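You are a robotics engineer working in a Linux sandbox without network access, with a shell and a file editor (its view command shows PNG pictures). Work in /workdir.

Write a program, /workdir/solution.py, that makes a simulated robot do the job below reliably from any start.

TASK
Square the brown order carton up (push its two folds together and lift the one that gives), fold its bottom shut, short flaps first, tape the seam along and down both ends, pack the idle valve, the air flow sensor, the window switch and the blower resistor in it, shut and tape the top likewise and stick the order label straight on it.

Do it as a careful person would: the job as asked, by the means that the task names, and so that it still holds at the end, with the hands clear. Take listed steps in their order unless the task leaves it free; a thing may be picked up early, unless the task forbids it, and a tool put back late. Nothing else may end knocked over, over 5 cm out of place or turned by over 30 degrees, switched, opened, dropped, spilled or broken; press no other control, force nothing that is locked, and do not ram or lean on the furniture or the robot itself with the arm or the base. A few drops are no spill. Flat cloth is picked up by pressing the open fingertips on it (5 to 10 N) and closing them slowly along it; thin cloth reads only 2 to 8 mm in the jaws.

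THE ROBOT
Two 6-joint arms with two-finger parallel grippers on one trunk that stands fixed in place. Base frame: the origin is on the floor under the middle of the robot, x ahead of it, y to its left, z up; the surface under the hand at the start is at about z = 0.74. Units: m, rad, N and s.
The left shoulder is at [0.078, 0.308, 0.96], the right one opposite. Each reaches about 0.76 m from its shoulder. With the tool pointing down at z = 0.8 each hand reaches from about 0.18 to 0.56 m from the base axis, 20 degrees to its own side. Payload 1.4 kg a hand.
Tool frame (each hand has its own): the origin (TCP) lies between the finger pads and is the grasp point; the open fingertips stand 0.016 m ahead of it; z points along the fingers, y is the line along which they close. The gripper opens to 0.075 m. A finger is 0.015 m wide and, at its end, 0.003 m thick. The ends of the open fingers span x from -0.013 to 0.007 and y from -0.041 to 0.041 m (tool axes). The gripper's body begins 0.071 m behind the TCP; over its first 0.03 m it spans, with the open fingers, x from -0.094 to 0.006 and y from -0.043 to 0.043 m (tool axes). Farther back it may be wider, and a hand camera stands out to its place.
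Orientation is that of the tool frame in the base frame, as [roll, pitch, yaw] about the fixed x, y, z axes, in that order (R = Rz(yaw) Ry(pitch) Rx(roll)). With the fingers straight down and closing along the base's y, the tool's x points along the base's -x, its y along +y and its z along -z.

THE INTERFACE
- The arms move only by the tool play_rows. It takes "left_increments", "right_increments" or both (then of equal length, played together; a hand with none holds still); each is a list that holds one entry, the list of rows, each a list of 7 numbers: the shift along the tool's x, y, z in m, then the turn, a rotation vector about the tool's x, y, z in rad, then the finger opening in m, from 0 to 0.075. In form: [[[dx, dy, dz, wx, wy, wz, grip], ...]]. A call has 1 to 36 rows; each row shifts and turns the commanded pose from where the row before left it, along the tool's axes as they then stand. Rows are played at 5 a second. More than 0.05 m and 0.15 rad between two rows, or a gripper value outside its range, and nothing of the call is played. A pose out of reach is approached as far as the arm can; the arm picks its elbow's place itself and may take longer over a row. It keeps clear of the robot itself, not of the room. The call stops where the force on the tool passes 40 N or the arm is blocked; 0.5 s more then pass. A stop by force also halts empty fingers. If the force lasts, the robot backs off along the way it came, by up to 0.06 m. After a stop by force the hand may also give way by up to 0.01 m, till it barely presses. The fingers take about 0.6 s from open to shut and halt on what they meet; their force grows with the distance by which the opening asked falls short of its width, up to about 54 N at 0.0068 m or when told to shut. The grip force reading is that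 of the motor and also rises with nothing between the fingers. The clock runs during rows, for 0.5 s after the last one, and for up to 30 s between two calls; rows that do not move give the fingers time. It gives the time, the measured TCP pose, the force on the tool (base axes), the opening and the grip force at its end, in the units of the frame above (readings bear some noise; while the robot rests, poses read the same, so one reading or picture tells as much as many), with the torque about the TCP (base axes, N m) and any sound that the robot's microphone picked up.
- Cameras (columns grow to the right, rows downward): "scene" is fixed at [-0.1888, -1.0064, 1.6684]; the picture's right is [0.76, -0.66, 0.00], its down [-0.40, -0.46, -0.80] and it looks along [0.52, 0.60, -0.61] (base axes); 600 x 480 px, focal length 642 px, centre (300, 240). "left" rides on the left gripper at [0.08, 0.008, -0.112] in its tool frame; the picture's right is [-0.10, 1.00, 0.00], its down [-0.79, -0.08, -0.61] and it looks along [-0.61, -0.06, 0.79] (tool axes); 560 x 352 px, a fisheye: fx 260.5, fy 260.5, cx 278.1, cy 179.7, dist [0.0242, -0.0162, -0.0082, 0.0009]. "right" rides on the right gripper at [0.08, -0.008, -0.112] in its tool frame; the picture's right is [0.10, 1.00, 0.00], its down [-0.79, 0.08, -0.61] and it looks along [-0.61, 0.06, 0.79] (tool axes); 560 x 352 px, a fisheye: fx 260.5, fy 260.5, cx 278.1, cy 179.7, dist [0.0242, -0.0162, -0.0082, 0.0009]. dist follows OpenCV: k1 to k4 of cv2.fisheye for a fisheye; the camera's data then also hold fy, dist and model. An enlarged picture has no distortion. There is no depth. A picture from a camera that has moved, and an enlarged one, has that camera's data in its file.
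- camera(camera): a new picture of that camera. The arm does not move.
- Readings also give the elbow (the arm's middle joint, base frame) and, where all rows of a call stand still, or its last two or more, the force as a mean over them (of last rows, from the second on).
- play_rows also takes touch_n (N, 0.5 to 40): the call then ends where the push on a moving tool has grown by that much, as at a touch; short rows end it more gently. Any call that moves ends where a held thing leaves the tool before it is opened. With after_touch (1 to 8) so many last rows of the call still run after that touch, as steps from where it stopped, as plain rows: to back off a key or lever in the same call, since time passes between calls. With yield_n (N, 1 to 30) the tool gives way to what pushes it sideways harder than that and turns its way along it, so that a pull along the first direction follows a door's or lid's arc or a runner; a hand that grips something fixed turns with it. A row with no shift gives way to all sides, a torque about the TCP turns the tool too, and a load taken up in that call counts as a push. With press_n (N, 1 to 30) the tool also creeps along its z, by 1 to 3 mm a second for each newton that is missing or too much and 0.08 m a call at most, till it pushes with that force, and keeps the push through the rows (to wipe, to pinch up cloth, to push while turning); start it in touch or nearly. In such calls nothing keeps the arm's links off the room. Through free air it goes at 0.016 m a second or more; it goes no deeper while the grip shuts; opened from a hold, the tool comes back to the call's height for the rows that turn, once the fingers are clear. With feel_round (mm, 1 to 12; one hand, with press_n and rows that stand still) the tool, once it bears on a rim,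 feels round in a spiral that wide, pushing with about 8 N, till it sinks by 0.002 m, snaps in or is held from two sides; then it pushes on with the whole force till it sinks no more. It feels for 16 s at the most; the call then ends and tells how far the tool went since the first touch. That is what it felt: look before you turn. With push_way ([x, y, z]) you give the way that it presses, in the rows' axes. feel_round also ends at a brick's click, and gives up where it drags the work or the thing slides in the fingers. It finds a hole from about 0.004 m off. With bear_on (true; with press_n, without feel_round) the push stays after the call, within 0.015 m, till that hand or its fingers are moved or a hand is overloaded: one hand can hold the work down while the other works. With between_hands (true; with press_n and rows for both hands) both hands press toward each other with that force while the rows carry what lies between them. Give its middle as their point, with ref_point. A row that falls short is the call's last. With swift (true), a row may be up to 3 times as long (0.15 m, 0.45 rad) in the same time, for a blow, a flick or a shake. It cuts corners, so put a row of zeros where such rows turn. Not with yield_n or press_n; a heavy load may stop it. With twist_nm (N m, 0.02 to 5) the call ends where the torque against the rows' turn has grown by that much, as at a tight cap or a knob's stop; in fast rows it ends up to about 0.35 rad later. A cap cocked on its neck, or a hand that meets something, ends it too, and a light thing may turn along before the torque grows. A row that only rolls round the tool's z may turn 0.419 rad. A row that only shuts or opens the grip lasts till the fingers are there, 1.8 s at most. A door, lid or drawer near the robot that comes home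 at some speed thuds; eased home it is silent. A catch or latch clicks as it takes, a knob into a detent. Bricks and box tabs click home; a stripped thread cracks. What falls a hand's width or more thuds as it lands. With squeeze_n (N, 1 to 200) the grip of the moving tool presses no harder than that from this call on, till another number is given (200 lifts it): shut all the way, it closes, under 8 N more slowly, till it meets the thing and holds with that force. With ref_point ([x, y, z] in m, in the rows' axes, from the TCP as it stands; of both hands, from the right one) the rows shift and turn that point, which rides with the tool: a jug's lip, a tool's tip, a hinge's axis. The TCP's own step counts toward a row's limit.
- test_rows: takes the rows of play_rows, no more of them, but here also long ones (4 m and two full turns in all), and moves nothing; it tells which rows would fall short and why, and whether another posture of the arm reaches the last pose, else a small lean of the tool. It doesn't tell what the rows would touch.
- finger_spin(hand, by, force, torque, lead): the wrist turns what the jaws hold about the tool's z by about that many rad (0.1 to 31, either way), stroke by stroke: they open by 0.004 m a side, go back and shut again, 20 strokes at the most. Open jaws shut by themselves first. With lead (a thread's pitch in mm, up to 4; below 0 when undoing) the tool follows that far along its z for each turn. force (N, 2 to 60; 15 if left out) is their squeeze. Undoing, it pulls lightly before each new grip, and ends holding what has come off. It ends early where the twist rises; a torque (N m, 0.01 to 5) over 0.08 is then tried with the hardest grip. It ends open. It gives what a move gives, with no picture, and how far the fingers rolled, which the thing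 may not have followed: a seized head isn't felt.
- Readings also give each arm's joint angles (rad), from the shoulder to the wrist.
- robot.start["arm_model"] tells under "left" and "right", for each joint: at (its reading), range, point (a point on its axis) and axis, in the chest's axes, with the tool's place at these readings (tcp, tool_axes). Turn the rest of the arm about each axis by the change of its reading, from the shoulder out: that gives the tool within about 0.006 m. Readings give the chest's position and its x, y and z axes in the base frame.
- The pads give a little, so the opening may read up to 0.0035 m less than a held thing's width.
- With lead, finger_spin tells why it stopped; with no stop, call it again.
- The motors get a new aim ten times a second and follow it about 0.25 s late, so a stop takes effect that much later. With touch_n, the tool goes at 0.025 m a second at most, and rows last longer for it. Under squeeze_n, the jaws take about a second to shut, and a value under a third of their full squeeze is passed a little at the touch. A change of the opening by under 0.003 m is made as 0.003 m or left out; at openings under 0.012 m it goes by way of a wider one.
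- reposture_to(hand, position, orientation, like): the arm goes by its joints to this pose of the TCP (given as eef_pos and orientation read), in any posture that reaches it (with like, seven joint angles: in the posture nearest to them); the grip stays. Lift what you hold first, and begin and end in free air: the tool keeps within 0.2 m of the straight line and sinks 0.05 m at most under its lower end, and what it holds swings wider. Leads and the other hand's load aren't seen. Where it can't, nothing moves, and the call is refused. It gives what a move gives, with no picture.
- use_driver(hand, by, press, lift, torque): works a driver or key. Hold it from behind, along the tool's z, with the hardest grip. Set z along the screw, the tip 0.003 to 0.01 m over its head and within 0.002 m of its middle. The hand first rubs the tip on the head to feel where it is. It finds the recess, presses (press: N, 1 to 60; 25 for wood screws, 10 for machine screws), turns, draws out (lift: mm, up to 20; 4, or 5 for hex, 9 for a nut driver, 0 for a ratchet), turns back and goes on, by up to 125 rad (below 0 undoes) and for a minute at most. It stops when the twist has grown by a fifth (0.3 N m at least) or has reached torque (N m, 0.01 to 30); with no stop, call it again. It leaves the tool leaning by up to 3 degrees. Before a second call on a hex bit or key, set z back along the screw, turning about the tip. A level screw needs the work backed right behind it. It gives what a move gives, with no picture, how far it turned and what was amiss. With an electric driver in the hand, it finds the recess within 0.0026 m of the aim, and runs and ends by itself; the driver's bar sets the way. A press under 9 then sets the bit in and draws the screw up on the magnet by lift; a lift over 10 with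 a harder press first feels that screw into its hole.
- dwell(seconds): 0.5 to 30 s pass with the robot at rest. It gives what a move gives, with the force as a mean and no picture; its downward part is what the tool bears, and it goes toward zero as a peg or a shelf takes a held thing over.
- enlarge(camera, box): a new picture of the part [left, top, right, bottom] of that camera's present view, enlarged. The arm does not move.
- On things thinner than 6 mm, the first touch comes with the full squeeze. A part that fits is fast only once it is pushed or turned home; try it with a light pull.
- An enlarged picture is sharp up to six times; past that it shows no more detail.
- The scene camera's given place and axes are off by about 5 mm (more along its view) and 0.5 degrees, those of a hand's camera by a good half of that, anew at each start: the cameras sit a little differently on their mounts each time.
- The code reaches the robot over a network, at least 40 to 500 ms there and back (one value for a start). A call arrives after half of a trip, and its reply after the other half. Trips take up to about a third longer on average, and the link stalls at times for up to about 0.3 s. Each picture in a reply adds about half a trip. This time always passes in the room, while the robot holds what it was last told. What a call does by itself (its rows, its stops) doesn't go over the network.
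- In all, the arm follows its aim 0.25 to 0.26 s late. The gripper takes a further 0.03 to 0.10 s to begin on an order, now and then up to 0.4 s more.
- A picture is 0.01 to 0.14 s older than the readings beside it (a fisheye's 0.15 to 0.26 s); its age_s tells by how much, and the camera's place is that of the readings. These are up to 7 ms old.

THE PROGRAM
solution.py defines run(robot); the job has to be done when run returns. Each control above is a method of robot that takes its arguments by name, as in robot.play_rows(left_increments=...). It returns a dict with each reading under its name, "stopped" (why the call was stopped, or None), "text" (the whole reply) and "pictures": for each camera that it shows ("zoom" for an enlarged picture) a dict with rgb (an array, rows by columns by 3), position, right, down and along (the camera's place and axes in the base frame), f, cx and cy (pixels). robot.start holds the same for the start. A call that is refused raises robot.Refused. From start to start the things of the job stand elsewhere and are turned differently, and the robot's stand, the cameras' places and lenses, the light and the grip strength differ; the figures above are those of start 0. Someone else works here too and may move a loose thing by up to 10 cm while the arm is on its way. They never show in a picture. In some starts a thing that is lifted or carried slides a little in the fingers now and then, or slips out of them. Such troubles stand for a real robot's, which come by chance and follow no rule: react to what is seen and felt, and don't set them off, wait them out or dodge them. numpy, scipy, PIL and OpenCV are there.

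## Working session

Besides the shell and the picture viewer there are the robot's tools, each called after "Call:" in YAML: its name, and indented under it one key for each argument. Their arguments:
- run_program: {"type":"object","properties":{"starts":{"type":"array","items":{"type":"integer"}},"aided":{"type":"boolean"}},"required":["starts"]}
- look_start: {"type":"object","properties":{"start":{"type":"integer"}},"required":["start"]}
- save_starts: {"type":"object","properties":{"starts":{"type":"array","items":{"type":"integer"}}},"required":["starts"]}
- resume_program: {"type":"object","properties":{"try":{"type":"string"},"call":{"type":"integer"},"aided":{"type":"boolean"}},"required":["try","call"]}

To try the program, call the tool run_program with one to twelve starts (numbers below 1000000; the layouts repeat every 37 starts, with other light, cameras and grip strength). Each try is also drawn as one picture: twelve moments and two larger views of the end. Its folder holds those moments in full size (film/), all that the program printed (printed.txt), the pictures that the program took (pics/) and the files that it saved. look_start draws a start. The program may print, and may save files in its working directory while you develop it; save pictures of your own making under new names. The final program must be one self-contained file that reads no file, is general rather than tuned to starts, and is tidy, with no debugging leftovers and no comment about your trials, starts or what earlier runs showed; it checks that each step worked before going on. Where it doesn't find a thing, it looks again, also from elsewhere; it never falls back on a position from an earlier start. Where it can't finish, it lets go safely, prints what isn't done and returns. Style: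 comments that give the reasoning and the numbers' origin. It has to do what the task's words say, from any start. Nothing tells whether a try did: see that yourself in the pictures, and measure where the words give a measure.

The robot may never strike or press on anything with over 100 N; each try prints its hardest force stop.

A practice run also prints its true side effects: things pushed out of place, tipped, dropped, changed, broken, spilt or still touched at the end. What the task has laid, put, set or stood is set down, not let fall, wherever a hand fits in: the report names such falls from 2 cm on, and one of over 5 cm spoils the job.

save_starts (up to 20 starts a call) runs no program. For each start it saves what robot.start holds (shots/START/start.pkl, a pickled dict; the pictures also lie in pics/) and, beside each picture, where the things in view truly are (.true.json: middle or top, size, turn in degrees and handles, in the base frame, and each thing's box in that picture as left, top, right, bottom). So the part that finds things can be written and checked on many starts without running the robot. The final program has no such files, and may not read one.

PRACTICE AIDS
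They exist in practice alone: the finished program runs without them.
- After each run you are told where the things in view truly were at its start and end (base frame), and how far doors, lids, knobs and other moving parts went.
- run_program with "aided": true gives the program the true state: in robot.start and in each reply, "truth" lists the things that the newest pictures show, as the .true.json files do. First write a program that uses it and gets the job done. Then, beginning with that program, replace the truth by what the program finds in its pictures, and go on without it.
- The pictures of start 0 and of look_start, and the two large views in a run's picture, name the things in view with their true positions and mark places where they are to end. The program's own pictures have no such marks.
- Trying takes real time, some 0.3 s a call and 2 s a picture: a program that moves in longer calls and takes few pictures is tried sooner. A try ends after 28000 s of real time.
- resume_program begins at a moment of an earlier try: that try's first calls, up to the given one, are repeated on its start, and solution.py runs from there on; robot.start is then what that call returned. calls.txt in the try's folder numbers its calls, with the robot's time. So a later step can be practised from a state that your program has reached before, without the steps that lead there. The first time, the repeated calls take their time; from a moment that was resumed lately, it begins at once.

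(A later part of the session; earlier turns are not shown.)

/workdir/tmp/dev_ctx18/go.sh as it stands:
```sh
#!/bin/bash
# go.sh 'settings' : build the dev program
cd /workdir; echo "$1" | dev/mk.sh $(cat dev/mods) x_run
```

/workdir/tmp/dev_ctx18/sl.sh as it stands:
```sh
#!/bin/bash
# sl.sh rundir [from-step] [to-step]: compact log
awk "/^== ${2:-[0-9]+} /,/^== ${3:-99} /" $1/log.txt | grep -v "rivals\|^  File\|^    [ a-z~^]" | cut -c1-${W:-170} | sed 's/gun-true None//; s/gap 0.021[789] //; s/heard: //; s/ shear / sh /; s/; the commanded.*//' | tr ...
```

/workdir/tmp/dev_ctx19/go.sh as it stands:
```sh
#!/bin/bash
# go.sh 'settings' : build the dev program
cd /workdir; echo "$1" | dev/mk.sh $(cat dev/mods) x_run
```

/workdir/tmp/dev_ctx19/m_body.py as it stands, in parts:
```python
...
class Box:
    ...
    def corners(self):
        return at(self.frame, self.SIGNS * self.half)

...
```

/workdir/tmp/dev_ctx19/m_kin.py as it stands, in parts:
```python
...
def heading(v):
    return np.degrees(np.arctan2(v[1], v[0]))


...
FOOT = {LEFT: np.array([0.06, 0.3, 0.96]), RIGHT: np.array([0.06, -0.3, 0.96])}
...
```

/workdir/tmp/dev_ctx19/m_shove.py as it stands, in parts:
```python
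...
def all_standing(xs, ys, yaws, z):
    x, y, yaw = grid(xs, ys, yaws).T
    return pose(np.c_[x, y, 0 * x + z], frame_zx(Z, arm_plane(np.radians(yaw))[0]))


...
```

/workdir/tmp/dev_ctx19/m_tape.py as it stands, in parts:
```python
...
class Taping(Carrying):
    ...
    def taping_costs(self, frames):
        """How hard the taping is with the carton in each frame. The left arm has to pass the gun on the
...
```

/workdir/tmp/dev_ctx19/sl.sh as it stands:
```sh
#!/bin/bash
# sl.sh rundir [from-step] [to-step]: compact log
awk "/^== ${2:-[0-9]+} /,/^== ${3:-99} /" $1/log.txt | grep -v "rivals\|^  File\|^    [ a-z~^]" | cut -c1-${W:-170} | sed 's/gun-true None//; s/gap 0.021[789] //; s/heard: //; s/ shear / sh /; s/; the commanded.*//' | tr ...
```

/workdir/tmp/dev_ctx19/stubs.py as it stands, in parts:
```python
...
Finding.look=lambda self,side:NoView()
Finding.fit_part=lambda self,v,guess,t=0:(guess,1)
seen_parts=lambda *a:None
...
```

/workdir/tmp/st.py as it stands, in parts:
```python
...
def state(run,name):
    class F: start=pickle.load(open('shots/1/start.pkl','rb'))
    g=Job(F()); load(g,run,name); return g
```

```bash
cd /workdir && sed -i 's/Finding.fit_part=lambda self,v,guess,t=0:(guess,1)/Finding.fit_part=lambda self,v,guess,t=0:(guess,1,2000)/' dev/stubs.py && sed -n 38,48p dev/x_fold.py; dev/sl.sh runs/106_start143 8 10 | cut -c1-5000
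```

```text
def seen_parts(g,views,found):
    print('  parts [%d]'%NCALL[0],' | '.join('%.3f %.3f y%d m%.2f'%(*p[:2,3],wrap(heading(p[:3,0]),180),m) for p,m in found))
    if len(views)<5: cv2.imwrite('part%04d.jpg'%NCALL[0],np.hstack([overlay(v,[part_box(p,PART) for p,m in found],1) for v in views]))
def parts_true(g):
    if DRY: return
    print('   true',' | '.join('%s %s y%d t%d'%(n[0],(at(inv(g.carton.frame),TRUTH[n]['centre'])*1000).round(),wrap(TRUTH[n]['yaw']-heading(g.carton.frame[:3,0]),180),TRUTH[n].get('tilt',0)) for n in NAMES if n in TRUTH))
def label_true(g,side):
    if DRY or TRACE<2: return
    a=g.arm[side]; TRUTH.clear(); cam(g,'scene'); t=TRUTH.get('order label',{}); f=TRUTH.get('label feeder',{})
    print('  [%d] gap %.4f tip'%(NCALL[0],a.gap),a.tip.round(3),'err',((a.tip-at(a.aim,TIP))*1000).round(),'F',a.force.round(),'label',t.get('centre'),t.get('yaw'),'tilt',t.get('tilt'),t.get('foot_top_z'),t.get('size'),'feeder',f.get('centre'))
    zoomat(g,t.get('centre',a.tip),110)
== 8 folding the top [508] t=1218| work cost 5.6|workplace right[4.21] [(63, 55, -22)]|stroke_flap left[0.18 inf 0.36 0.5 ] [(75, -16, -38), (75, -15, -29), (75, -13, -19), (75, -12, -10), (75, -12, -10), (70, -11, -9), (60, -10, 0), (50, -10, 0)]| l 0.0 err [-2 1 -9] [-0 -0 5]| l 15 err [-3 3 -10] [-4 7 8]| l 30 err [-2 2 -10] [-4 4 8]| l 50 err [-1 3 -10] [-2 4 5]| l 70 err [-0 3 -11] [-3 4 5]| l 88 err [-1 4 -10] [-2 5 4]| l 106 err [-1 3 -4] [-5 8 3]| l 120 err [1 -1 2] [-5 7 2]| seen [523] t=1257 match 0.987 [0.427 -0.301 0.777] yaw -63.8 sh 0.0 moved [3 2] | true ltf=64 lw=88 [6 9 -6] 2.1|stroke_flap right[inf 258.62 29.5 1.18] [(31, -27, -89), (29, -28, -86), (28, -30, -83), (21, -29, -79), (16, -28, -67), (17, -15, -54), (20, -3, -50), (20, -3, -5| r 0.0 err [-5 -3 -7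] [1 0 1]| r 15 err [-4 -3 -8] [4 -3 1]| r 30 err [-3 -5 -5] [4 -3 4]| r 50 err [-3 -6 1] [-6 -1 6]| r 70 err [3 -2 0] [-4 -3 4]| r 88 err [20 -9 16] [4 0 4]| r 106 err [28 -20 27] [3 -1 6]| seen [537] t=1292 match 0.967 [0.415 -0.284 0.777] yaw -65.5 sh 0.0 moved [-12 17] | true ltf=64 rtf=35 lw=88 [1 10 -6] 1.1|squeeze_crease right[1995.35 3.25] [(0, 0, -36), (0, 0, -37), (0, 0, -36), (0, 0, -36), (3, -4, -36)]| r 160 err [7 -0 2] [5 0 2]| seen [548] t=1325 match 0.970 [0.416 -0.293 0.777] yaw -63.9 sh 0.0 moved [2 -9] | true ltf=64 rtf=88 [1 10 -6] 0.7| work cost 4.6|workplace right[4.19] [(63, 55, -22)]|SAVED short4 after call 548 t=1325|stroke_flap right[0.05] [(41, 77, -17), (46, 71, -17), (46, 67, -12), (45, 63, -8), (42, 60, -6), (37, 59, -5)]|beside left[0.89] [(60, 0, 0)]| l hold err [-6 4 -9] [-1 -1 5]| r 0.0 err [3 -7 -4] [-2 -0 4]| r 15 err [3 -9 -4] [-5 0 8]| r 30 err [4 -8 -6] [-4 2 7]| r 50 err [4 -8 -8] [-3 1 6]| r 70 err [4 -8 -8] [-5 2 4]| r 88 err [3 -8 -7] [-4 3 4]| seen [561] t=1361 match 0.897 [0.419 -0.288 0.777] yaw -63.0 sh 0.0 moved [2 5] | true btf=43 ltf=84 rtf=89 lw=88 [3 14 -6] 1.8|stroke_flap right[0.33] [(11, 67, -12), (7, 67, -16), (3, 67, -20), (-2, 67, -26), (-8, 66, -28), (2, 44, -26)]| r 0.0 err [5 -10 -11] [-0 -0 4]| r 15 err [13 -8 -10] [7 1 6]| r 30 err [17 -7 -5] [7 1 9]| r 50 err [12 -10 0] [1 1 9]| r 70 err [-0 -14 -29] [0 2 8]| r 88 err [3 -5 -6] [0 1 8]| seen [573] t=1392 match 0.972 [0.41 -0.293 0.777] yaw -64.7 sh 0.0 moved [-9 -4] | true btf=41 ftf=51 ltf=88 rtf=88 lw=89 [-3 11 -6] 0.9|SAVED s9 after call 573 t=1392|== 9 taping the top [573] t=1392| work cost 3.5|workplace right[4.2] [(63, 55, -22)]| gun [580] match 0.98 [0.33 -0.707 0.754] -5 [11 6 -5] 2.9|SAVED ready4 after call 580 t=1409|beside left[0.26] [(40, -4, 5)]|beside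 left[0.26] [(40, -4, 5)]|hold_flaps right[0] [(52, 54, 11)]| r across err [-4 -1 -12] [-0 -2 16]| l hold err [-10 14 -11] [-0 -0 24]| l alone err [-10 14 -11] [-2 2 24]| seen [592] t=1438 match 0.987 [0.394 -0.303 0.777] yaw -69.1 sh 0.0 moved [-15 -10] | true btf=90 ftf=90 ltf=90 rtf=90 lw=89 [-5 9 -6] 1.6| handle 0.48 1069.0634| [601] roller [466 -100 -37] F [2 -1 -7] | in hand 0.83 [2 1 -6]| >> [611] rip| [612] roller [133 -1 -37] F [11 0 -5] TRUE h-16 c-11 r-3| >> [613] rip| [614] roller [131 -3 -12] F [9 1 -4] TRUE h-18 c-14 r-7| >> [618] rip| [619] roller [110 -5 10] F [0 -1 5] TRUE h-18 c-14 r-9| >> [620] rip, rip| [621] roller [41 -6 10] F [3 2 1] TRUE h-17 c-13 r-8|beside left[2.79] [(51, -56, 12)]| >> [626] rip, rip| [627] roller [-24 -3 11] F [3 2 3] TRUE h-17 c-12 r-5| >> [628] rip, rip| [629] roller [-78 3 12] F [3 -1 0] TRUE h-15 c-9 r-0| >> [630] rip, rip| [631] roller [-115 4 12] F [5 -1 -1] TRUE h-14 c-8 r1| >> [633] right hand out of reach, approached as far as the arm can: row 7 (row 7: the arm would meet the other arm; short by 0.006 m and 0.017 rad)| >> [634] right hand out of reach, approached as far as the arm can: row 1 (row 1: the arm would meet the other arm; short by 0.029 m and 0.052 rad)| >> [635] right hand out of reach, approached as far as the arm can: row 1 (row 1: the arm would meet the other arm; short by 0.031 m and 0.105 rad)| [637] roller [-73 -35 14] F [-1 -2 -3] TRUE h-21 c-26 r-33| [639] roller [-66 -34 13] F [-1 -1 2] TRUE h-19 c-25 r-35| [639] roller [-66 -34 13] F [-1 -1 2] | [640] roller [-54 -34 12] F [-5 2 1] | >> [642] rip| >> [645] snap| r down 0.0217 err [1 0 5] [-0 -0 -2]| seen [655] t=1559 match 0.977 [0.394 -0.301 0.777] yaw -69.5 sh 0.0 moved [-1 2] | true btf=90 ftf=90 ltf=90 rtf=90 lw=89 [-4 12 -6] 1.0| work cost 4.7|workplace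 right[4.25] [(63, 55, -22)]| gun [662] match 1.00 [0.334 -0.707 0.754] -5 [9 6 -5] 1.8|SAVED ready4_662 after call 662 t=1574|beside left[0.26] [(39, -7, 9)]|beside left[0.26] [(39, -7, 9)]|hold_flaps right[0] [(51, 55, 10)]| r across err [-19 3 -17] [-3 -1 13]| l hold err [-11 15 -10] [2 2 26]| l alone err [-11 15 -10] [-0 2 24]| seen [675] t=1602 match 0.983 [0.396 -0.306 0.777] yaw -70.7 sh 0.0 moved [3 -5] | true btf=90 ftf=90 ltf=90 rtf=90 lw=89 [-1 7 -6] -0.2| handle 0.54 1100.6313| [684] roller [462 -84 -41] F [0 0 -7] | in hand 0.81 [2 0.5 -5 ]| >> [694] rip| [695] roller [130 
```

```bash
cd /workdir && cat dev/m_plan.py
```

```text
# ------------------------------------------------------------------ choosing poses and ways

def grid(*values):
    return np.stack(np.meshgrid(*values, indexing="ij"), -1).reshape(-1, len(values)).astype(float)


def over(excess, tolerance):
    """A cost that is 0 without excess and 1 at the tolerance."""
    return (np.maximum(excess, 0) / tolerance) ** 2


def attitudes(side, point, leans=range(-30, 81, 10), swings=range(-45, 46, 15), rolls=range(-105, 106, 15)):
    """Tool orientations near a point: leaning away from the shoulder, swung to the side and rolled (degrees)."""
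    lean, swing, roll = grid(leans, swings, rolls).T
    q = np.stack([heading(point - FOOT[side]) + 0 * lean, 0 * lean, 0 * lean, 180 - lean, swing, roll], -1)
    return forward(side, np.radians(q))[:, :3, :3]


def rise(R, normal):
    """By how many degrees the shut fingers rise from a face that their tips touch."""
    return np.degrees(np.arcsin((unit(RIDGE_WAY) @ np.swapaxes(R, -1, -2) @ normal).min(-1)))


def slippery(R, normal):
    """A cost: fingertips that meet a face with their straight edge foremost slide on it."""
    return over(-R[:, :, 0] @ normal - 0.1, 0.25)


def poking(point, R, normal):
    """Tool poses that put the foremost corner of the shut fingertips on a point of a face."""
    corners = RIDGE_START @ np.swapaxes(R, 1, 2)
    return pose(point - corners[np.arange(len(R)), (corners @ normal).argmin(1)], R)


def swept(side, way, *load):
    """The balls (x, y, z, radius) that an arm fills on its way."""
    centres, radii = body_balls(side, inverse(side, np.array(way))[0], 0.022, *load)
    return np.c_[centres.reshape(-1, 3), np.tile(radii, len(way))]


def crowding(side, q, opening, taken):
    """A cost for postures that come near such balls. The robot keeps its arms some 0.03 apart."""
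    centres, radii = body_balls(side, q, opening)
    free = (cdist(centres.reshape(-1, 3), taken[:, :3]) - taken[:, 3]).min(1).reshape(len(q), -1) - radii
    return (np.maximum(0.04 - free.min(1), 0) / 0.025) ** 3


def other(side):
    return LEFT if side == RIGHT else RIGHT


class Planner(Arms):
    """Arms that know what stands round them."""

    def __init__(self, robot):
        super().__init__(robot)
        self.table = 0.74
        self.solids = {"trunk": TRUNK}

    def boxes(self, *without):
        """All solids but these, given by name or as boxes."""
        return [box for name, boxes in self.solids.items() for box in boxes if name not in without and box not in without]

    def gaps(self, side, q, boxes, opening=None, alone=False, load=None):
        """The centre of each ball of the arm and how clear it is of the table, the boxes and the other arm."""
        arm, mate = self.arm[side], self.arm[other(side)]
        load = arm.load if load is None else load
        centres, radii = body_balls(side, q, arm.grip if opening is None else opening, load)
        free = centres[..., 2] - self.table
        for box in boxes:
            free = np.minimum(free, box.distance(centres))
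        # The hand and its load may also meet their own upper arm, whose balls come last.
        riding = len(FINGER) * 2 + len(PALM) + len(load)
        own = length(centres[..., :riding, None, :] - centres[..., None, -4:, :]) - radii[-4:]
        free[..., :riding] = np.minimum(free[..., :riding], own.min(-1))
        if not alone:
            balls, sizes = body_balls(mate.side, mate.q, mate.grip, mate.load)
            free = np.minimum(free, (cdist(centres.reshape(-1, 3), balls) - sizes).min(-1).reshape(free.shape))
        return centres, free - radii

    def strain(self, side, poses, boxes, touching=2, **how):
        """Joint angles, and a cost that passes 1 as a joint nears its limit or a ball, but the first few, a box."""
        q, room = inverse(side, poses)
        cost = over(0.2 - room, 0.12) + 100 * (room < 0)
        near = room > -0.1
        free = self.gaps(side, q[near], boxes, **how)[1][:, touching:]
        cost[near] += ((np.maximum(0.025 - free, 0) / 0.018) ** 3).max(-1)
        return q, cost

    def choose(self, side, steps, boxes=None, liking=None, **how):
        """One pose from each step's options, so that the whole way is easy, clear and smooth. Gives its worst cost too."""
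        total = before = None
        trail = []
        for k, options in enumerate(steps):
            q, cost = self.strain(side, options, boxes[k] if boxes else self.boxes(), **how)
            cost = cost + (liking[k] if liking else 0)
            keep = np.argsort(cost)[:400]
            q, cost = q[keep], cost[keep]
            onward = np.zeros((len(q), 1)) if k == 0 else total + 3 * cdist(q, before, "sqeuclidean")
            trail.append((options[keep], cost, onward.argmin(1)))
            total, before = cost + onward.min(1), q
        way, worst, index = [], 0, total.argmin()
        for options, cost, came_from in trail[::-1]:
            way, worst, index = [options[index]] + way, max(worst, cost[index]), came_from[index]
        return way, worst

    def easiest(self, side, options, moves, boxes, liking=0, **how):
        """The option that is best at its worst when it is carried through these moves, and that cost."""
        costs = np.zeros(len(options))
        for k, move in enumerate(moves):
            hopeful = np.argsort(costs + liking)[:600 if k else None]
            costs[np.setdiff1d(np.arange(len(costs)), hopeful)] = np.inf
            costs[hopeful] = np.maximum(costs[hopeful], self.strain(side, move @ options[hopeful], boxes, **how)[1])
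        return options[(costs + liking).argmin()], (costs + liking).min()

    def beside(self, side, options, lift, boxes, opening, taken):
        """The easiest of these poses, reached from that high above, that keeps off the balls taken by the other arm."""
        q, cost = self.strain(side, options, boxes, touching=4, opening=opening, alone=True)
        cost += self.strain(side, pose(lift * Z) @ options, boxes, touching=4, opening=opening, alone=True)[1]
        good = np.argsort(cost)[:2500]
        cost = cost[good] + crowding(side, q[good], opening, taken) + (1 + options[good, 2, 2])
        note(self, side, [options[good[cost.argmin()]]], [cost.min()])
        return options[good[cost.argmin()]]

    def route(self, side, goal, opening):
        """A clear joint path: the shortest way through a cloud of postures, checked link by link."""
        arm, boxes = self.arm[side], self.boxes()
        ends = np.array([arm.q, goal])
        opening = max(opening, arm.grip)
        end_centres, end_free = self.gaps(side, ends, boxes, opening)

        def link(a, b, step):
            return np.linspace(a, b, 2 + int(np.abs((b - a) * SWEEP).max() / step))

        def clear(a, b, margin):
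            # The ends may lie close to something, so the margin opens like a funnel from them.
            centres, free = self.gaps(side, link(a, b, 0.008), boxes, opening)
            funnel = (end_free[:, None] + 0.2 * length(centres - end_centres[:, None])).min(0)
            return (free > np.minimum(margin, funnel - 0.004)).all()

        random = np.random.default_rng(0)
        tools = forward(side, ends)[random.integers(2, size=150)]
        away = random.uniform((-0.1, -0.1, 0), (0.06, 0.1, 0.25), (150, 3)) - 0.05 * tools[:, :3, 2]
        backed, room = inverse(side, pose(away * random.uniform(0.2, 1, (150, 1))) @ tools)
        loose = ends[0] + random.uniform(size=(150, 1)) * (goal - ends[0]) + random.normal(0, 0.35, (150, 6))
        raised = [q - (0, shoulder, 0, 0, 0, 0) for q in np.linspace(*ends, 5) for shoulder in (0.2, 0.4, 0.6, 0.8)]
        # A long way over something is found sooner among few postures.
        clouds = [np.vstack([backed[room > 0.03][:count], np.clip(more, LOW + 0.1, HIGH - 0.1)]) for count, more in ((150, loose), (12, raised))]
        for margin, cloud in product((0.03, 0.015, 0.005), clouds):
            nodes = np.array([*ends, *(q for q in cloud if clear(q, q, margin))]) if not clear(*ends, margin) else ends
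            lengths = cdist(nodes * SWEEP, nodes * SWEEP) + 0.02
            for _ in range(300):
                before = dijkstra(lengths, indices=0, return_predecessors=True)[1]
                if before[1] < 0:
                    break
                chain = [1]
                while chain[0]:
                    chain.insert(0, before[chain[0]])
                links = list(zip(chain, chain[1:]))
                blocked = [pair for pair in links if not clear(*nodes[list(pair)], margin)]
                if not blocked:
                    return [q for pair in links for q in [*link(*nodes[list(pair)], 0.03)[1:], nodes[pair[1]]]]
                for pair in blocked:
                    lengths[pair] = 0
        raise Missed("the %s arm finds no clear way" % side)

    def go(self, side, T, opening=None):
        """Through free air to a pose. The jaws shut only half way there, or they could catch again what they have let go."""
        arm = self.arm[side]
        opening = arm.grip if opening is None else opening
        goal, room = inverse(side, T)
        if room < -0.05:
            raise Missed("the %s arm cannot reach" % side)
        path = self.route(side, np.clip(goal, LOW, HIGH), opening)
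        openings = np.where(np.arange(len(path) + 1) < len(path) / 2, max(opening, arm.grip), opening)
        self.play({side: path}, push={side: 0 * Z}, grip={side: openings})
        if apart(arm.tool, T)[0] > 0.05:
            raise Missed("the %s arm is blocked on its way" % side)

    def go_both(self, poses):
        """With shut jaws. The arm whose goal is the clearer of the other arm goes first."""
        room = {side: self.gaps(side, inverse(side, T)[0], [], 0)[1][6:].min() for side, T in poses.items()}
        first = max(room, key=room.get)
        if room[first] < 0.02:
            self.make_room(first)
        for side in (first, other(first)):
            self.go(side, poses[side], 0)

    def park(self, side):
        """Drawn in and turned outward, high above the table."""
        T = forward(side, np.radians([-5 if side == LEFT else -35, -15, 85, 75, 0, 0]))
        if apart(T, self.arm[side].aim)[0] > 0.01:
            self.go(side, T)

    def make_room(self, side):
        self.park(other(side))

    def set_down(self, side, way, short=np.inf):
        """Down along these poses, open just enough unless the hand stays that far short, and back."""
        arm = self.arm[side]
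        self.go(side, way[0])
        self.settle(side, within=0.003)
        self.line({side: way[1:]}, pace=0.008)
        trace(self, side, 'down %.4f' % arm.gap)
        if arm.tool[2, 3] > way[-1][2, 3] + short:
            self.line({side: way[-2::-1]}, pace=0.014)
            raise Missed("something is in the way")
        arm.empty()
        self.stay([side])
        self.set_grip(side, min(max(arm.gap, 0.04) + 0.016, OPEN))
        self.line({side: way[-2::-1]}, pace=0.014)

    def let_go(self):
        """After a mishap: stop pushing, draw the hands up, put back what they still hold, and park them."""
        for side, arm in self.arm.items():
            if not (arm.holding and len(arm.load)):
                arm.empty()
                with suppress(Failed):
                    self.set_grip(side, min(arm.gap + 0.02, OPEN) if arm.gap > 0.001 else 0, push={side: 0 * Z})
            with suppress(Failed):
                for _ in range(4):            # till no finger can be hooked under a flap
                    self.line({side: pose(0.03 * Z - 0.02 * arm.aim[:3, 2]) @ arm.aim}, pace=0.008, push={side: 0 * Z})
                    if self.gaps(side, arm.q, self.solids.get("carton", []), alone=True)[1].min() > 0.03:
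                        break
        for side in SIDES + SIDES:            # the first may have to wait for the second
            with suppress(Failed):
                if self.arm[side].holding:
                    self.set_down(side, [pose(z * Z) @ self.arm[side].taken_at for z in (0.05, 0)])
                self.arm[side].empty()
                self.park(side)
```

```bash
cd /workdir && sed -i "s/for p,m in found/for p,m,*_ in found/g" dev/x_fold.py && dev/go.sh '' ; grep -E "^== |workplace|work cost|beside|seen" runs/106_start143/log.txt | cut -c1-130 | head -70; cat dev/m_carry.py
```

```text
== 0 finding the things [0] t=0
== 1 making room [29] t=49
== 2 squaring the carton up [29] t=49
  seen [139] t=316 match 0.988 [ 0.401 -0.331  0.812] yaw -117.0 shear 4.2 moved [-22. -15.] | true lw=94 [-2. 10. -8.] 2.7
== 3 standing it up [139] t=316
workplace right[2.95] [(52, 65, -35)]
workplace right[3.55] [(53, 64, -34)]
  work cost inf
workplace right[3.55] [(53, 64, -34)]
  seen [155] t=365 match 0.980 [ 0.391 -0.313  0.86 ] yaw -58.8 shear -5.2 moved [-9. 12.] | true lw=85 [ 0.  6. -7.] 3.4
  work cost 3.3
workplace right[3.19] [(53, 64, -34)]
== 4 folding the bottom [155] t=365
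  work cost 3.3
workplace right[3.19] [(53, 64, -34)]
  seen [169] t=399 match 0.987 [ 0.379 -0.293  0.86 ] yaw -61.1 shear -1.7 moved [-12.  20.] | true lbf=65 lw=88 [ 0. 10. -7.] 2.2
  seen [184] t=436 match 0.945 [ 0.383 -0.298  0.86 ] yaw -60.1 shear -0.8 moved [ 4. -5.] | true lbf=65 rbf=62 lw=88 [-2.  9. -7.
  seen [194] t=464 match 0.973 [ 0.385 -0.307  0.86 ] yaw -56.1 shear -3.4 moved [ 2. -9.] | true lbf=65 lw=88 [ 1.  8. -7.] 1.9
  work cost 4.7
workplace right[3.22] [(53, 64, -34)]
  seen [208] t=494 match 0.981 [ 0.397 -0.328  0.86 ] yaw -61.2 shear -1.6 moved [-3. -3.] | true lbf=65 lw=88 [ 2.  7. -7.] 1.1
  work cost 3.3
workplace right[3.17] [(53, 64, -34)]
beside left[1.08] [(65, 0, 0)]
  seen [223] t=526 match 0.966 [ 0.398 -0.328  0.86 ] yaw -61.0 shear -0.7 moved [0. 0.] | true fbf=46 lw=88 [ 3.  8. -7.] 1.5
  seen [235] t=558 match 0.972 [ 0.382 -0.338  0.86 ] yaw -62.7 shear 0.0 moved [-15. -10.] | true bbf=50 fbf=46 lw=88 [-3. 11. -7
== 5 taping the bottom [235] t=558
  work cost 2.7
workplace right[3.21] [(53, 64, -34)]
beside left[0.53] [(55, 1, 0)]
beside left[0.53] [(55, 1, 0)]
  seen [254] t=604 match 0.989 [ 0.366 -0.349  0.86 ] yaw -64.3 shear 0.0 moved [-16. -11.] | true ftf=4 lw=88 [ 0. 10. -7.] 1.8
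beside left[2.47] [(56, -40, -23)]
  seen [315] t=725 match 0.981 [ 0.373 -0.343  0.86 ] yaw -57.8 shear 0.0 moved [ 9. -0.] | true lw=88 [-0. 10. -7.] 4.2
== 6 turning it over [315] t=725
  seen [324] t=758 match 0.983 [ 0.322 -0.377  0.86 ] yaw -78.4 shear 0.0 moved [ 4. -9.] | true lw=88 [-7.  8. -6.] 2.5
  seen [333] t=781 match 0.984 [ 0.317 -0.358  0.86 ] yaw -81.3 shear 0.0 moved [-1. -1.] | true lw=88 [-0. 10. -7.] 1.7
  seen [351] t=819 match 0.974 [ 0.365 -0.354  0.814] yaw -83.4 shear 0.0 moved [ 6. -3.] | true lw=88 [ -2.   6. -10.] 2.9
  seen [370] t=862 match 0.975 [ 0.323 -0.357  0.777] yaw -84.8 shear 0.0 moved [1. 2.] | true lw=88 [  1.  11. -12.] 0.2
== 7 packing the parts [370] t=862
  work cost 12.5
workplace right[6.15] [(62, 57, -24)]
  seen [384] t=895 match 0.954 [ 0.424 -0.303  0.777] yaw -64.4 shear 0.0 moved [ 4. -3.] | true lw=88 [ 1. 11. -6.] 1.1
  work cost 5.9
workplace right[5.83] [(62, 57, -24)]
  seen [402] t=939 match 0.975 [ 0.424 -0.303  0.777] yaw -64.4 shear 0.0 moved [ 0. -1.] | true lw=88 [ 2. 10. -6.] 1.2
  work cost 5.9
workplace right[5.84] [(62, 57, -24)]
  seen [423] t=997 match 0.971 [ 0.422 -0.302  0.777] yaw -65.0 shear 0.0 moved [-2.  1.] | true lw=88 [-0. 11. -6.] 0.6
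  work cost 5.4
workplace right[4.21] [(63, 55, -22)]
  seen [440] t=1050 match 0.975 [ 0.424 -0.304  0.777] yaw -64.6 shear 0.0 moved [ 1. -2.] | true lw=88 [ 1. 10. -6.] 1.0
  work cost 5.6
workplace right[4.22] [(63, 55, -22)]
  work cost 5.6
workplace right[4.22] [(63, 55, -22)]
  seen [471] t=1128 match 0.989 [ 0.424 -0.305  0.777] yaw -64.8 shear 0.0 moved [ 1. -1.] | true lw=88 [ 2.  9. -6.] 0.8
  work cost 5.7
workplace right[4.22] [(63, 55, -22)]
  work cost 5.7
workplace right[4.22] [(63, 55, -22)]
  seen [507] t=1218 match 0.982 [ 0.424 -0.303  0.777] yaw -64.8 shear 0.0 moved [-1.  2.] | true lw=88 [ 1. 10. -6.] 1.0
== 8 folding the top [508] t=1218
  work cost 5.6
workplace right[4.21] [(63, 55, -22)]
  seen [523] t=1257 match 0.987 [ 0.427 -0.301  0.777] yaw -63.8 shear 0.0 moved [3. 2.] | true ltf=64 lw=88 [ 6.  9. -6.] 2.1
  seen [537] t=1292 match 0.967 [ 0.415 -0.284  0.777] yaw -65.5 shear 0.0 moved [-12.  17.] | true ltf=64 rtf=35 lw=88 [ 1. 10. -
  seen [548] t=1325 match 0.970 [ 0.416 -0.293  0.777] yaw -63.9 shear 0.0 moved [ 2. -9.] | true ltf=64 rtf=88 [ 1. 10. -6.] 0.7
  work cost 4.6
workplace right[4.19] [(63, 55, -22)]

# ------------------------------------------------------------------ carrying and turning the carton

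class Carrying(Folding):

    def places(self, yaws):
        """Frames in which the carton would stand on the table, and the room round each."""
        frames = all_standing(np.arange(0.3, 0.63, 0.02), np.arange(-0.5, 0.2, 0.025), yaws, self.table + self.carton.height)
        room = self.room_round(frames, hull(self.carton.height))
        return frames[room > 0.02], room[room > 0.02]

    def carried(self, place):
        """The carton's frames on its way to a place, in sixths, its lowest corner 0.03 over the table."""
        middle, points = pose(-WALL / 2 * Z), hull(self.carton.height).corners()
        frames = [between(self.carton.frame @ middle, place @ middle, t) @ inv(middle) for t in np.linspace(0, 1, 7)]
        return np.array([pose((self.table + 0.03 - at(frame, points)[:, 2].min()) * Z) @ frame for frame in frames] + [place])

    def pinches(self):
        """The best holds on the middle of a long flap, where a lift does not shear the carton. Of a lying carton
        it is the upper one; the jaws may meet it up to 45 degrees too steep, for they tip the carton up anyway.
        The flap then stays bent by a quarter of that, so each hold is given with it bent and with it straight."""
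        carton, found = self.carton, []
        lying = carton.frame[2, 2] < 0.5
        holds = grid((-0.025, 0, 0.025), range(-70, 71, 10), (1, -1))
        for side, edge, sixths in product(SIDES, SIDES, range(4 if lying else 1)):
            if carton.crease(edge)[2, 3] > self.table + 0.05:
                meets = astride(holds, carton, edge, 0, -15 * sixths, FLAP - BITE)
                grips = np.stack([astride(holds, carton, edge, bend, bend, FLAP - BITE) for bend in (-4 * sixths, 0)], 1)
                boxes = self.boxes("carton") + carton.boxes(**{edge: 180})
                costs = np.maximum(*(self.strain(side, pose(back * carton.frame[:3, 2]) @ meets, boxes, opening=0.045, alone=True)[1]
                                     for back in (0, 0.04)))
                costs += 10 * np.abs(holds[:, 0]) + (holds[:, 1] / 100) ** 2 + 0.1 * sixths ** 2
                found += [(costs[k], side, sixths, meets[k], inv(carton.frame) @ grips[k]) for k in np.argsort(costs)[:20]]
        if not found:
            raise Failed("no flap of the carton can be taken")
        return [pinch for pinch in found if pinch[0] < min(pinch[0] for pinch in found) + 2]

    def plan_carry(self, goal):
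        """The hold and the way that bring the carton nearest to the goal."""
        carton, yaw = self.carton, heading(self.carton.frame[:3, 0])
        goal = goal @ pose(R=rot(Z, 180 * (goal[:3, 0] @ carton.frame[:3, 0] < 0)))
        places = np.concatenate([[goal], self.places(yaw + np.arange(-60, 61, 20))[0]])
        shortfall, plans = remoteness(places, goal), []
        shortfall = 8 * shortfall + (shortfall > 0.005)
        for cost, side, sixths, meet, (grip, straight) in self.pinches():
            room = inverse(side, pose(0.05 * Z) @ places @ grip)[1]
            for k in np.argsort(shortfall + over(0.2 - room, 0.12)).take([0, 1, 5, 25, 125], mode="clip"):
                frames = self.carried(places[k])[sixths:]
                worst = self.strain(side, frames @ grip, self.boxes("carton"), opening=0, alone=True)[1].max()
                cramped = over(0.025 - self.room_round(frames[1:], hull(carton.height), 1).min(), 0.015)
                plans.append((cost + worst + cramped + shortfall[k], side, meet, grip, straight, frames))
        return min(plans, key=lambda plan: plan[0])

    def carry_towards(self, goal):
        """Take the carton by a long flap, stand it up if it lies, and carry it as near to the goal as one hold allows."""
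        carton = self.carton
        cost, side, meet, grip, straight, frames = self.plan_carry(goal)
        arm, askew = self.arm[side], apart(meet, carton.frame @ straight)[1]
        note(self, side, [meet, frames[-1] @ grip], [cost, 1000 + np.degrees(askew), 1000 + remoteness(frames[-1], goal)])
        self.make_room(side)
        self.go(side, pose(0.04 * carton.frame[:3, 2]) @ meet, 0.045)
        self.settle(side, within=0.003)
        self.line({side: meet}, pace=0.012)
        # Jaws that meet the flap askew bend it up as they shut, so they rise meanwhile.
        gap = 2 * CARD + BITE * np.tan(askew)
        self.set_grip(side, gap, 2, squeeze_n=30)
        self.line({side: pose((FLAP - BITE) * np.sin(askew) * Z) @ meet}, pace=0.005, grip={side: (gap, 0)})
        self.grasp(side, (CARD / 4, 3 * CARD), 30)
        trace(self, side, 'pinch %.4f' % arm.gap)
        arm.weight = CARTON_WEIGHT
        try:
            self.line({side: list(frames[:-1] @ grip)}, pace=0.018)
            trace(self, side, 'over %.4f' % arm.gap)
            self.line({side: [frames[-1] @ grip, frames[-1] @ straight]}, pace=0.008)
        finally:
            carton.frame = arm.tool @ inv(grip)
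        arm.empty()
        self.set_grip(side, 0.04)
        self.line({side: pose(0.045 * Z) @ arm.aim})
        self.expect(Carton(frames[-1] @ pose(R=rot(Z, 180 * (frames[-1][:3, 0] @ goal[:3, 0] < 0))), carton.height, carton.shear, carton.folded))
        self.face(side, self.carton.corners(), 0.38)              # from right above a flap its outline tells little

    def move_towards(self, goal):
        if self.packed or self.carton.folded[RIGHT]:              # too heavy to hang by a flap, or without a standing one
            return self.shove_carton(goal)
        try:
            self.carry_towards(goal)
            self.find_carton(shear=5)
        except Missed:
            self.find_fallen(2)

    def find_fallen(self, count):
        """It lies on one of that many sides."""
        self.carton, *rivals = self.carton.resting(self.table)[:count]
        self.expect(self.carton)
        self.let_go()
        self.find_carton(rivals, shear=5)

    def plan_turn(self, frame, pivot, goal):
        """Where the fingertips go on the short walls, the moves that they make together, and the cost."""
        start, end, axis = at(frame, pivot), at(goal, pivot), frame[:3, 0]
        reach = np.hypot(SHORT / 2 + CARD + abs(pivot[1]), self.carton.height + pivot[2])
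        moves = [pose(), pose((*end[:2], self.table + reach + 0.015) - start), pose(end - start)]
        tips, costs = {}, []
        for side in SIDES:
            outward = axis * np.sign(axis[1] * FOOT[side][1])
            spot = start + (LONG / 2 + CARD) * outward
            R = attitudes(side, spot, range(-30, 81, 10), range(-70, 71, 10))
            R = R[rise(R, outward) > 8]
            # The carton swings round, so the hand keeps behind the whole plane of its wall.
            balls = hand_balls(0)[6:]
            R = R[(((balls[:, :3] - TIP) @ np.swapaxes(R, 1, 2)) @ outward - balls[:, 3]).min(1) > 0.008]
            off, liking = pose(0.025 * outward), over(25 - rise(R, outward), 25) + slippery(R, outward)
            tips[side], cost = self.easiest(side, poking(spot, R, outward), moves + [off, moves[-1] @ off], self.boxes("carton"),
                                            liking, opening=0, alone=True)
            costs.append(cost)
        return tips, moves, max(costs)

    def quarter_turn(self, pivot, goal):
        """Two fingertips take the carton by its short walls, off its balance, and lift: it swings round under them."""
        carton, axis = self.carton, self.carton.frame[:3, 0]
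        tips, moves, cost = self.plan_turn(carton.frame, pivot, goal)
        outward = {side: axis * np.sign(axis[1] * FOOT[side][1]) for side in SIDES}
        note(self, RIGHT, [tips[RIGHT]], [cost])
        self.go_both({side: pose(0.025 * outward[side]) @ tips[side] for side in SIDES})
        self.settle(*SIDES)
        self.line(tips, pace=0.005)
        self.stay(SIDES, 4, push={side: -10 * outward[side] for side in SIDES})       # the joints' give takes 3 N of it
        for arm in self.arm.values():
            arm.weight, arm.weight_at = CARTON_WEIGHT / 2, TIP
        self.line({side: moves[1] @ tips[side] for side in SIDES}, pace=0.006, rest=5)
        trace(self, LEFT, 'up'); trace(self, RIGHT, 'up'); TRACE and box_true(self)
        # Fingertips that have lost the carton spring together by 0.04 and more; then they keep above it.
        end = moves[1 if length(self.arm[LEFT].tip - self.arm[RIGHT].tip) < LONG - 0.015 else 2]
        self.line({side: end @ tips[side] for side in SIDES}, pace=0.006)
        for arm in self.arm.values():
            arm.weight = 0
        self.stay(SIDES, 6, push=dict.fromkeys(SIDES, 0 * Z))
        self.line({side: pose(0.025 * outward[side]) @ end @ tips[side] for side in SIDES}, pace=0.012)
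        self.expect(Carton(goal, carton.height, carton.shear, carton.folded))

    def onto_side(self, frame):
        """The pivot, level with the balance of the carton, that lays it on a long wall in its place, and how it then lies."""
        height = self.carton.height
        return (0, -0.06, -0.064), frame @ pose((0, height / 2, SHORT / 2 + CARD - height), rot(X, -90))

    def turning_cost(self, frame):
        return self.plan_turn(frame, *self.onto_side(frame))[2] + over(0.06 - self.room_round(frame[None], hull(self.carton.height))[0], 0.04)

    def turn_upright(self):
        """The taped bottom makes the carton stiff enough to be held between two fingertips. First it is shoved
        round until its ends face the two hands."""
        for attempt in range(12):
            before, frame, height = self.carton, self.carton.frame, self.carton.height
            if frame[2, 2] < -0.5:
                return self.expect(Carton(frame @ pose(-WALL * Z, rot(X, 180)), WALL + CARD / 2))
            if frame[2, 2] > 0.5:
                places, room = self.places(range(-95, -69, 5))
                places = places[np.argsort(over(0.08 - room, 0.04) + 8 * remoteness(places, frame))[:60:5]]
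                goal = self.better_place(frame, places, self.turning_cost, 0.2 * 1.5 ** attempt)
                if goal is not None:
                    self.shove_carton(goal)
                    continue
                save(self, 'shoved')
                self.quarter_turn(*self.onto_side(frame))
            else:
                way = np.sign(frame[2, 1])
                self.quarter_turn((0, 0, 0.012 - WALL), frame @ pose((0, -way * (SHORT + CARD) / 2, -height / 2), rot(X, 90 * way)))
            self.find_carton([before] + [carton for carton in self.carton.resting(self.table)[1:] if carton.frame[2, 2] < -0.5])
        raise Failed("the carton cannot be turned over")
```

View /workdir/runs/106_start143/film.png

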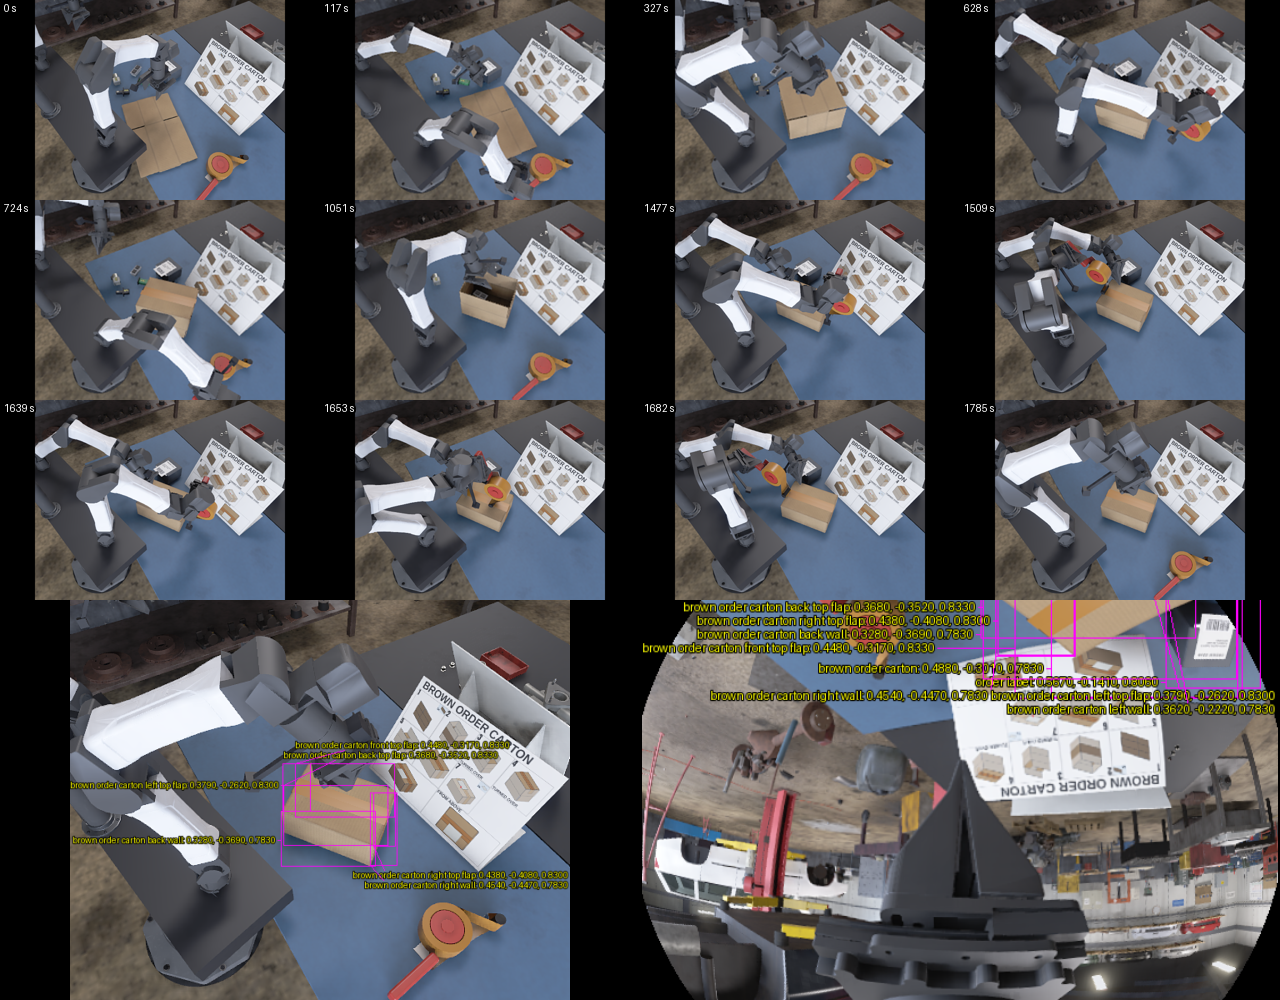

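```bash
cd /workdir && cat > tmp/w1.py <<'E'
import builtins,sys
exec(open('tmp/rv.py').read())
P=builtins.print
g=state('106_start143','s9')
P('feeder',g.label[:3,3].round(3),heading(g.label[:3,0]),'sheet',[b.corners().round(2)[[0,2,4,6]].tolist() for b in g.solids['sheet'][:1]], 'gun',g.gun[:3,3].round(2), FOOT)
xs=np.arange(0.3,0.56,0.02); ys=np.arange(-0.45,0.25,0.03); yaws=np.arange(-90,21,5)
fr=all_standing(xs,ys,yaws,g.table+g.carton.height)
c=g.taping_costs(fr).reshape(len(xs),len(ys),len(yaws))
P('     '+' '.join('%8.2f'%x for x in xs))
for j,y in list(enumerate(ys))[::-1]:
    P('%5.2f'%y,' '.join('%4.1f/%3d'%(min(c[i,j].min(),99),yaws[c[i,j].argmin()]) for i in range(len(xs))))
E
timeout 500 python3 tmp/w1.py; grep -n "FEEDER\|def feeder_boxes\|def sheet_boxes" -A3 dev/m_things.py | head -60
```

```text
feeder [ 0.557 -0.128  0.8  ] -2.9030219655809857 sheet [[[0.56, -0.68, 0.72], [0.6, -0.25, 0.72], [0.61, -0.68, 0.69], [0.66, -0.26, 0.69]]] gun [ 0.33 -0.71  0.75] {'left': array([0.06, 0.3 , 0.96]), 'right': array([ 0.06, -0.3 ,  0.96])}
         0.30     0.32     0.34     0.36     0.38     0.40     0.42     0.44     0.46     0.48     0.50     0.52     0.54     0.56
 0.24 42.3/-10 38.7/-10 38.6/-10 39.2/-10 39.7/-10 40.6/-10 41.5/-10 42.5/-10 43.5/-10 44.6/-10 45.7/-10 46.5/-15 47.3/-15 48.0/-15
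 0.21 40.4/-90 37.7/-10 34.9/-10 34.8/-10 35.2/-10 35.9/-10 36.6/-10 37.3/-10 38.1/-10 38.9/-10 39.8/-15 40.3/-15 41.0/-15 41.6/-15
 0.18 37.6/-90 36.1/-90 34.2/-10 32.2/-10 32.1/-10 32.5/-10 33.0/-10 33.5/-10 26.8/-25 25.9/-30 22.2/-35 35.6/-15 36.1/-15 36.5/-15
 0.15 36.7/-90 34.1/-90 33.0/-90 31.7/-10 30.6/-10 30.6/-10 30.8/-10 21.6/-25 15.4/-25 15.6/-30 16.1/-35 13.3/-35 16.3/-40 32.9/-15
 0.12 35.9/-90 33.5/-90 31.7/-90 30.9/-90 30.4/-10 30.0/-10 30.0/-10 19.7/-30  7.5/-20  3.7/-25  5.5/-30  7.0/-35 10.2/-40 17.1/-45
 0.09 35.1/-90 32.9/-90 31.3/-90 30.3/-90 30.0/-90 30.1/  0 27.1/-35 18.0/-35  8.5/-20  3.6/-25  3.4/-30  4.9/-35  6.6/-35  8.9/-40
 0.06 34.4/-90 32.3/-90 30.9/-90 30.2/-90 30.1/-90 30.1/ 10 24.1/-40 15.9/-35  7.5/-35  5.9/-25  5.5/-30  5.9/-30  7.1/-35  9.5/-40
 0.03 33.7/-90 31.9/-90 30.6/-90 30.1/-90 30.1/-90 30.5/ 20 23.4/-45 11.3/-40  7.8/-40  6.3/-35  5.7/-30  5.6/-30  6.2/-35  8.2/-40
-0.00 33.1/-90 31.4/-90 30.4/-90 30.0/-90 30.2/-90 29.3/-50 15.5/ -5 10.9/-45  7.5/-15  6.5/-35  6.4/-25  6.0/-30  5.8/-35  7.2/-40
-0.03 32.5/-90 31.1/-90 30.2/-90 30.0/-90 30.2/-90 28.0/-50 15.4/-10  8.4/-10  7.1/-45  6.5/-35  6.5/-25  5.9/-30  5.6/-35  6.5/-40
-0.06 32.0/-90 30.7/-90 30.1/-90 30.0/-90 29.6/-60 20.7/-55 13.3/-50  8.7/-50  6.7/-45  6.5/-40  6.5/-25  5.9/-30  5.6/-35  7.6/-40
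-0.09 31.6/-90 30.5/-90 30.0/-90 28.7/-65 22.0/-60 16.9/-55 11.2/-55  7.3/-50  6.2/-45  6.5/-30  6.4/-25  7.1/-30 13.9/-35 28.8/-40
-0.12 31.2/-90 30.3/-90 28.8/-70 21.7/-65 17.9/-60 12.7/-60  9.1/-55  6.6/-50  5.8/-50  7.3/-50 10.9/-55 17.0/-60 26.7/-65 35.5/-90
-0.15 30.8/-90 29.5/-75 21.6/-70 16.1/-65 12.1/-65  9.0/-60  7.9/-55  6.5/-55  5.6/-50  7.2/-55 10.9/-55 16.8/-60 25.5/-65 35.5/-85
-0.18 29.8/-80 22.2/-75 16.8/-70 12.3/-65  7.8/-65  5.4/-60  5.4/-55  6.2/-55  5.6/-50  6.9/-55 10.6/-60 16.8/-65 26.2/-65 35.5/-60
-0.21 22.8/-80 17.1/-75 12.3/-70  8.7/-70  5.0/-65  3.9/-60  4.2/-60  3.9/-55  5.0/-50  7.1/-55 11.5/-60 17.2/-65 27.5/-70 35.7/ 20
-0.24 17.3/-80 12.1/-75  9.5/-70  5.9/-70  3.2/-65  2.9/-60  3.3/-60  3.9/-55  5.0/-55  7.6/-55 12.3/-60 18.1/-65 28.5/-70 36.5/-90
-0.27 13.0/-80  9.0/-75  7.6/-75  4.3/-70  3.0/-65  2.8/-60  2.9/-60  3.8/-60  6.0/-55  8.8/-60 13.7/-60 19.5/-65 30.1/-70 36.4/-90
-0.30 10.2/-80  7.5/-75  6.1/-75  3.3/-65  3.4/-65  3.7/-60  3.9/-65  5.0/-60  7.5/-55 10.0/-60 15.4/-60 21.6/-65 31.6/-70 36.8/  0
-0.33  8.9/-80  6.9/-75  4.5/-70  4.1/-65  4.4/-65  4.9/-65  5.0/-65  6.8/-60  9.2/-60 11.7/-60 17.1/-65 24.1/-70 33.7/-70 36.7/  0
-0.36  9.1/-80  6.9/-75  5.6/-70  5.9/-70  6.8/-65  6.7/-70  7.1/-65  9.2/-65 12.2/-65 14.0/-60 18.7/-65 26.2/-70 36.5/-70 36.4/ -5
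-0.39 10.3/-80  8.3/-75  8.4/-70  8.8/-70  9.5/-70  9.1/-70 10.4/-70 12.8/-65 15.0/-65 17.4/-65 20.8/-65 29.0/-70 36.7/-90 36.4/ -5
-0.42 15.1/-85 11.6/-75 12.0/-75 12.9/-75 12.9/-75 13.5/-75 14.2/-70 16.5/-70 19.4/-65 21.1/-65 23.5/-65 32.3/-70 36.8/-90 36.8/ -5
-0.45 17.9/-85 16.8/-80 17.6/-80 18.2/-80 18.6/-80 17.6/-75 19.3/-75 22.3/-75 23.5/-70 26.1/-70 27.5/-65 36.2/-50 36.9/-90 37.2/ -5
16:LABEL, FEEDER_HEIGHT = np.array([0.114, 0.076, 0]), 0.075
17-PART = np.array([0.074, 0.044, 0.031])        # the four parts are within 0.006 of this
18-
19-
--
30:def feeder_boxes(label):
31-    """The label's x runs from its free end into the feeder."""
32:    return [Box(label, (-0.033, -0.06, -FEEDER_HEIGHT), (0.085, 0.06, 0))]
33-
34-
35:def sheet_boxes(foot):
36-    """The instruction sheet, leaning back along x from the middle of its foot, and the stand behind it."""
37-    return [Box(foot @ pose(R=rot(Y, 30)), (0, -0.215, 0), (0.06, 0.215, 0.315)), Box(foot, (0.08, -0.215, 0), (0.26, 0.215, 0.12))]
38-
```

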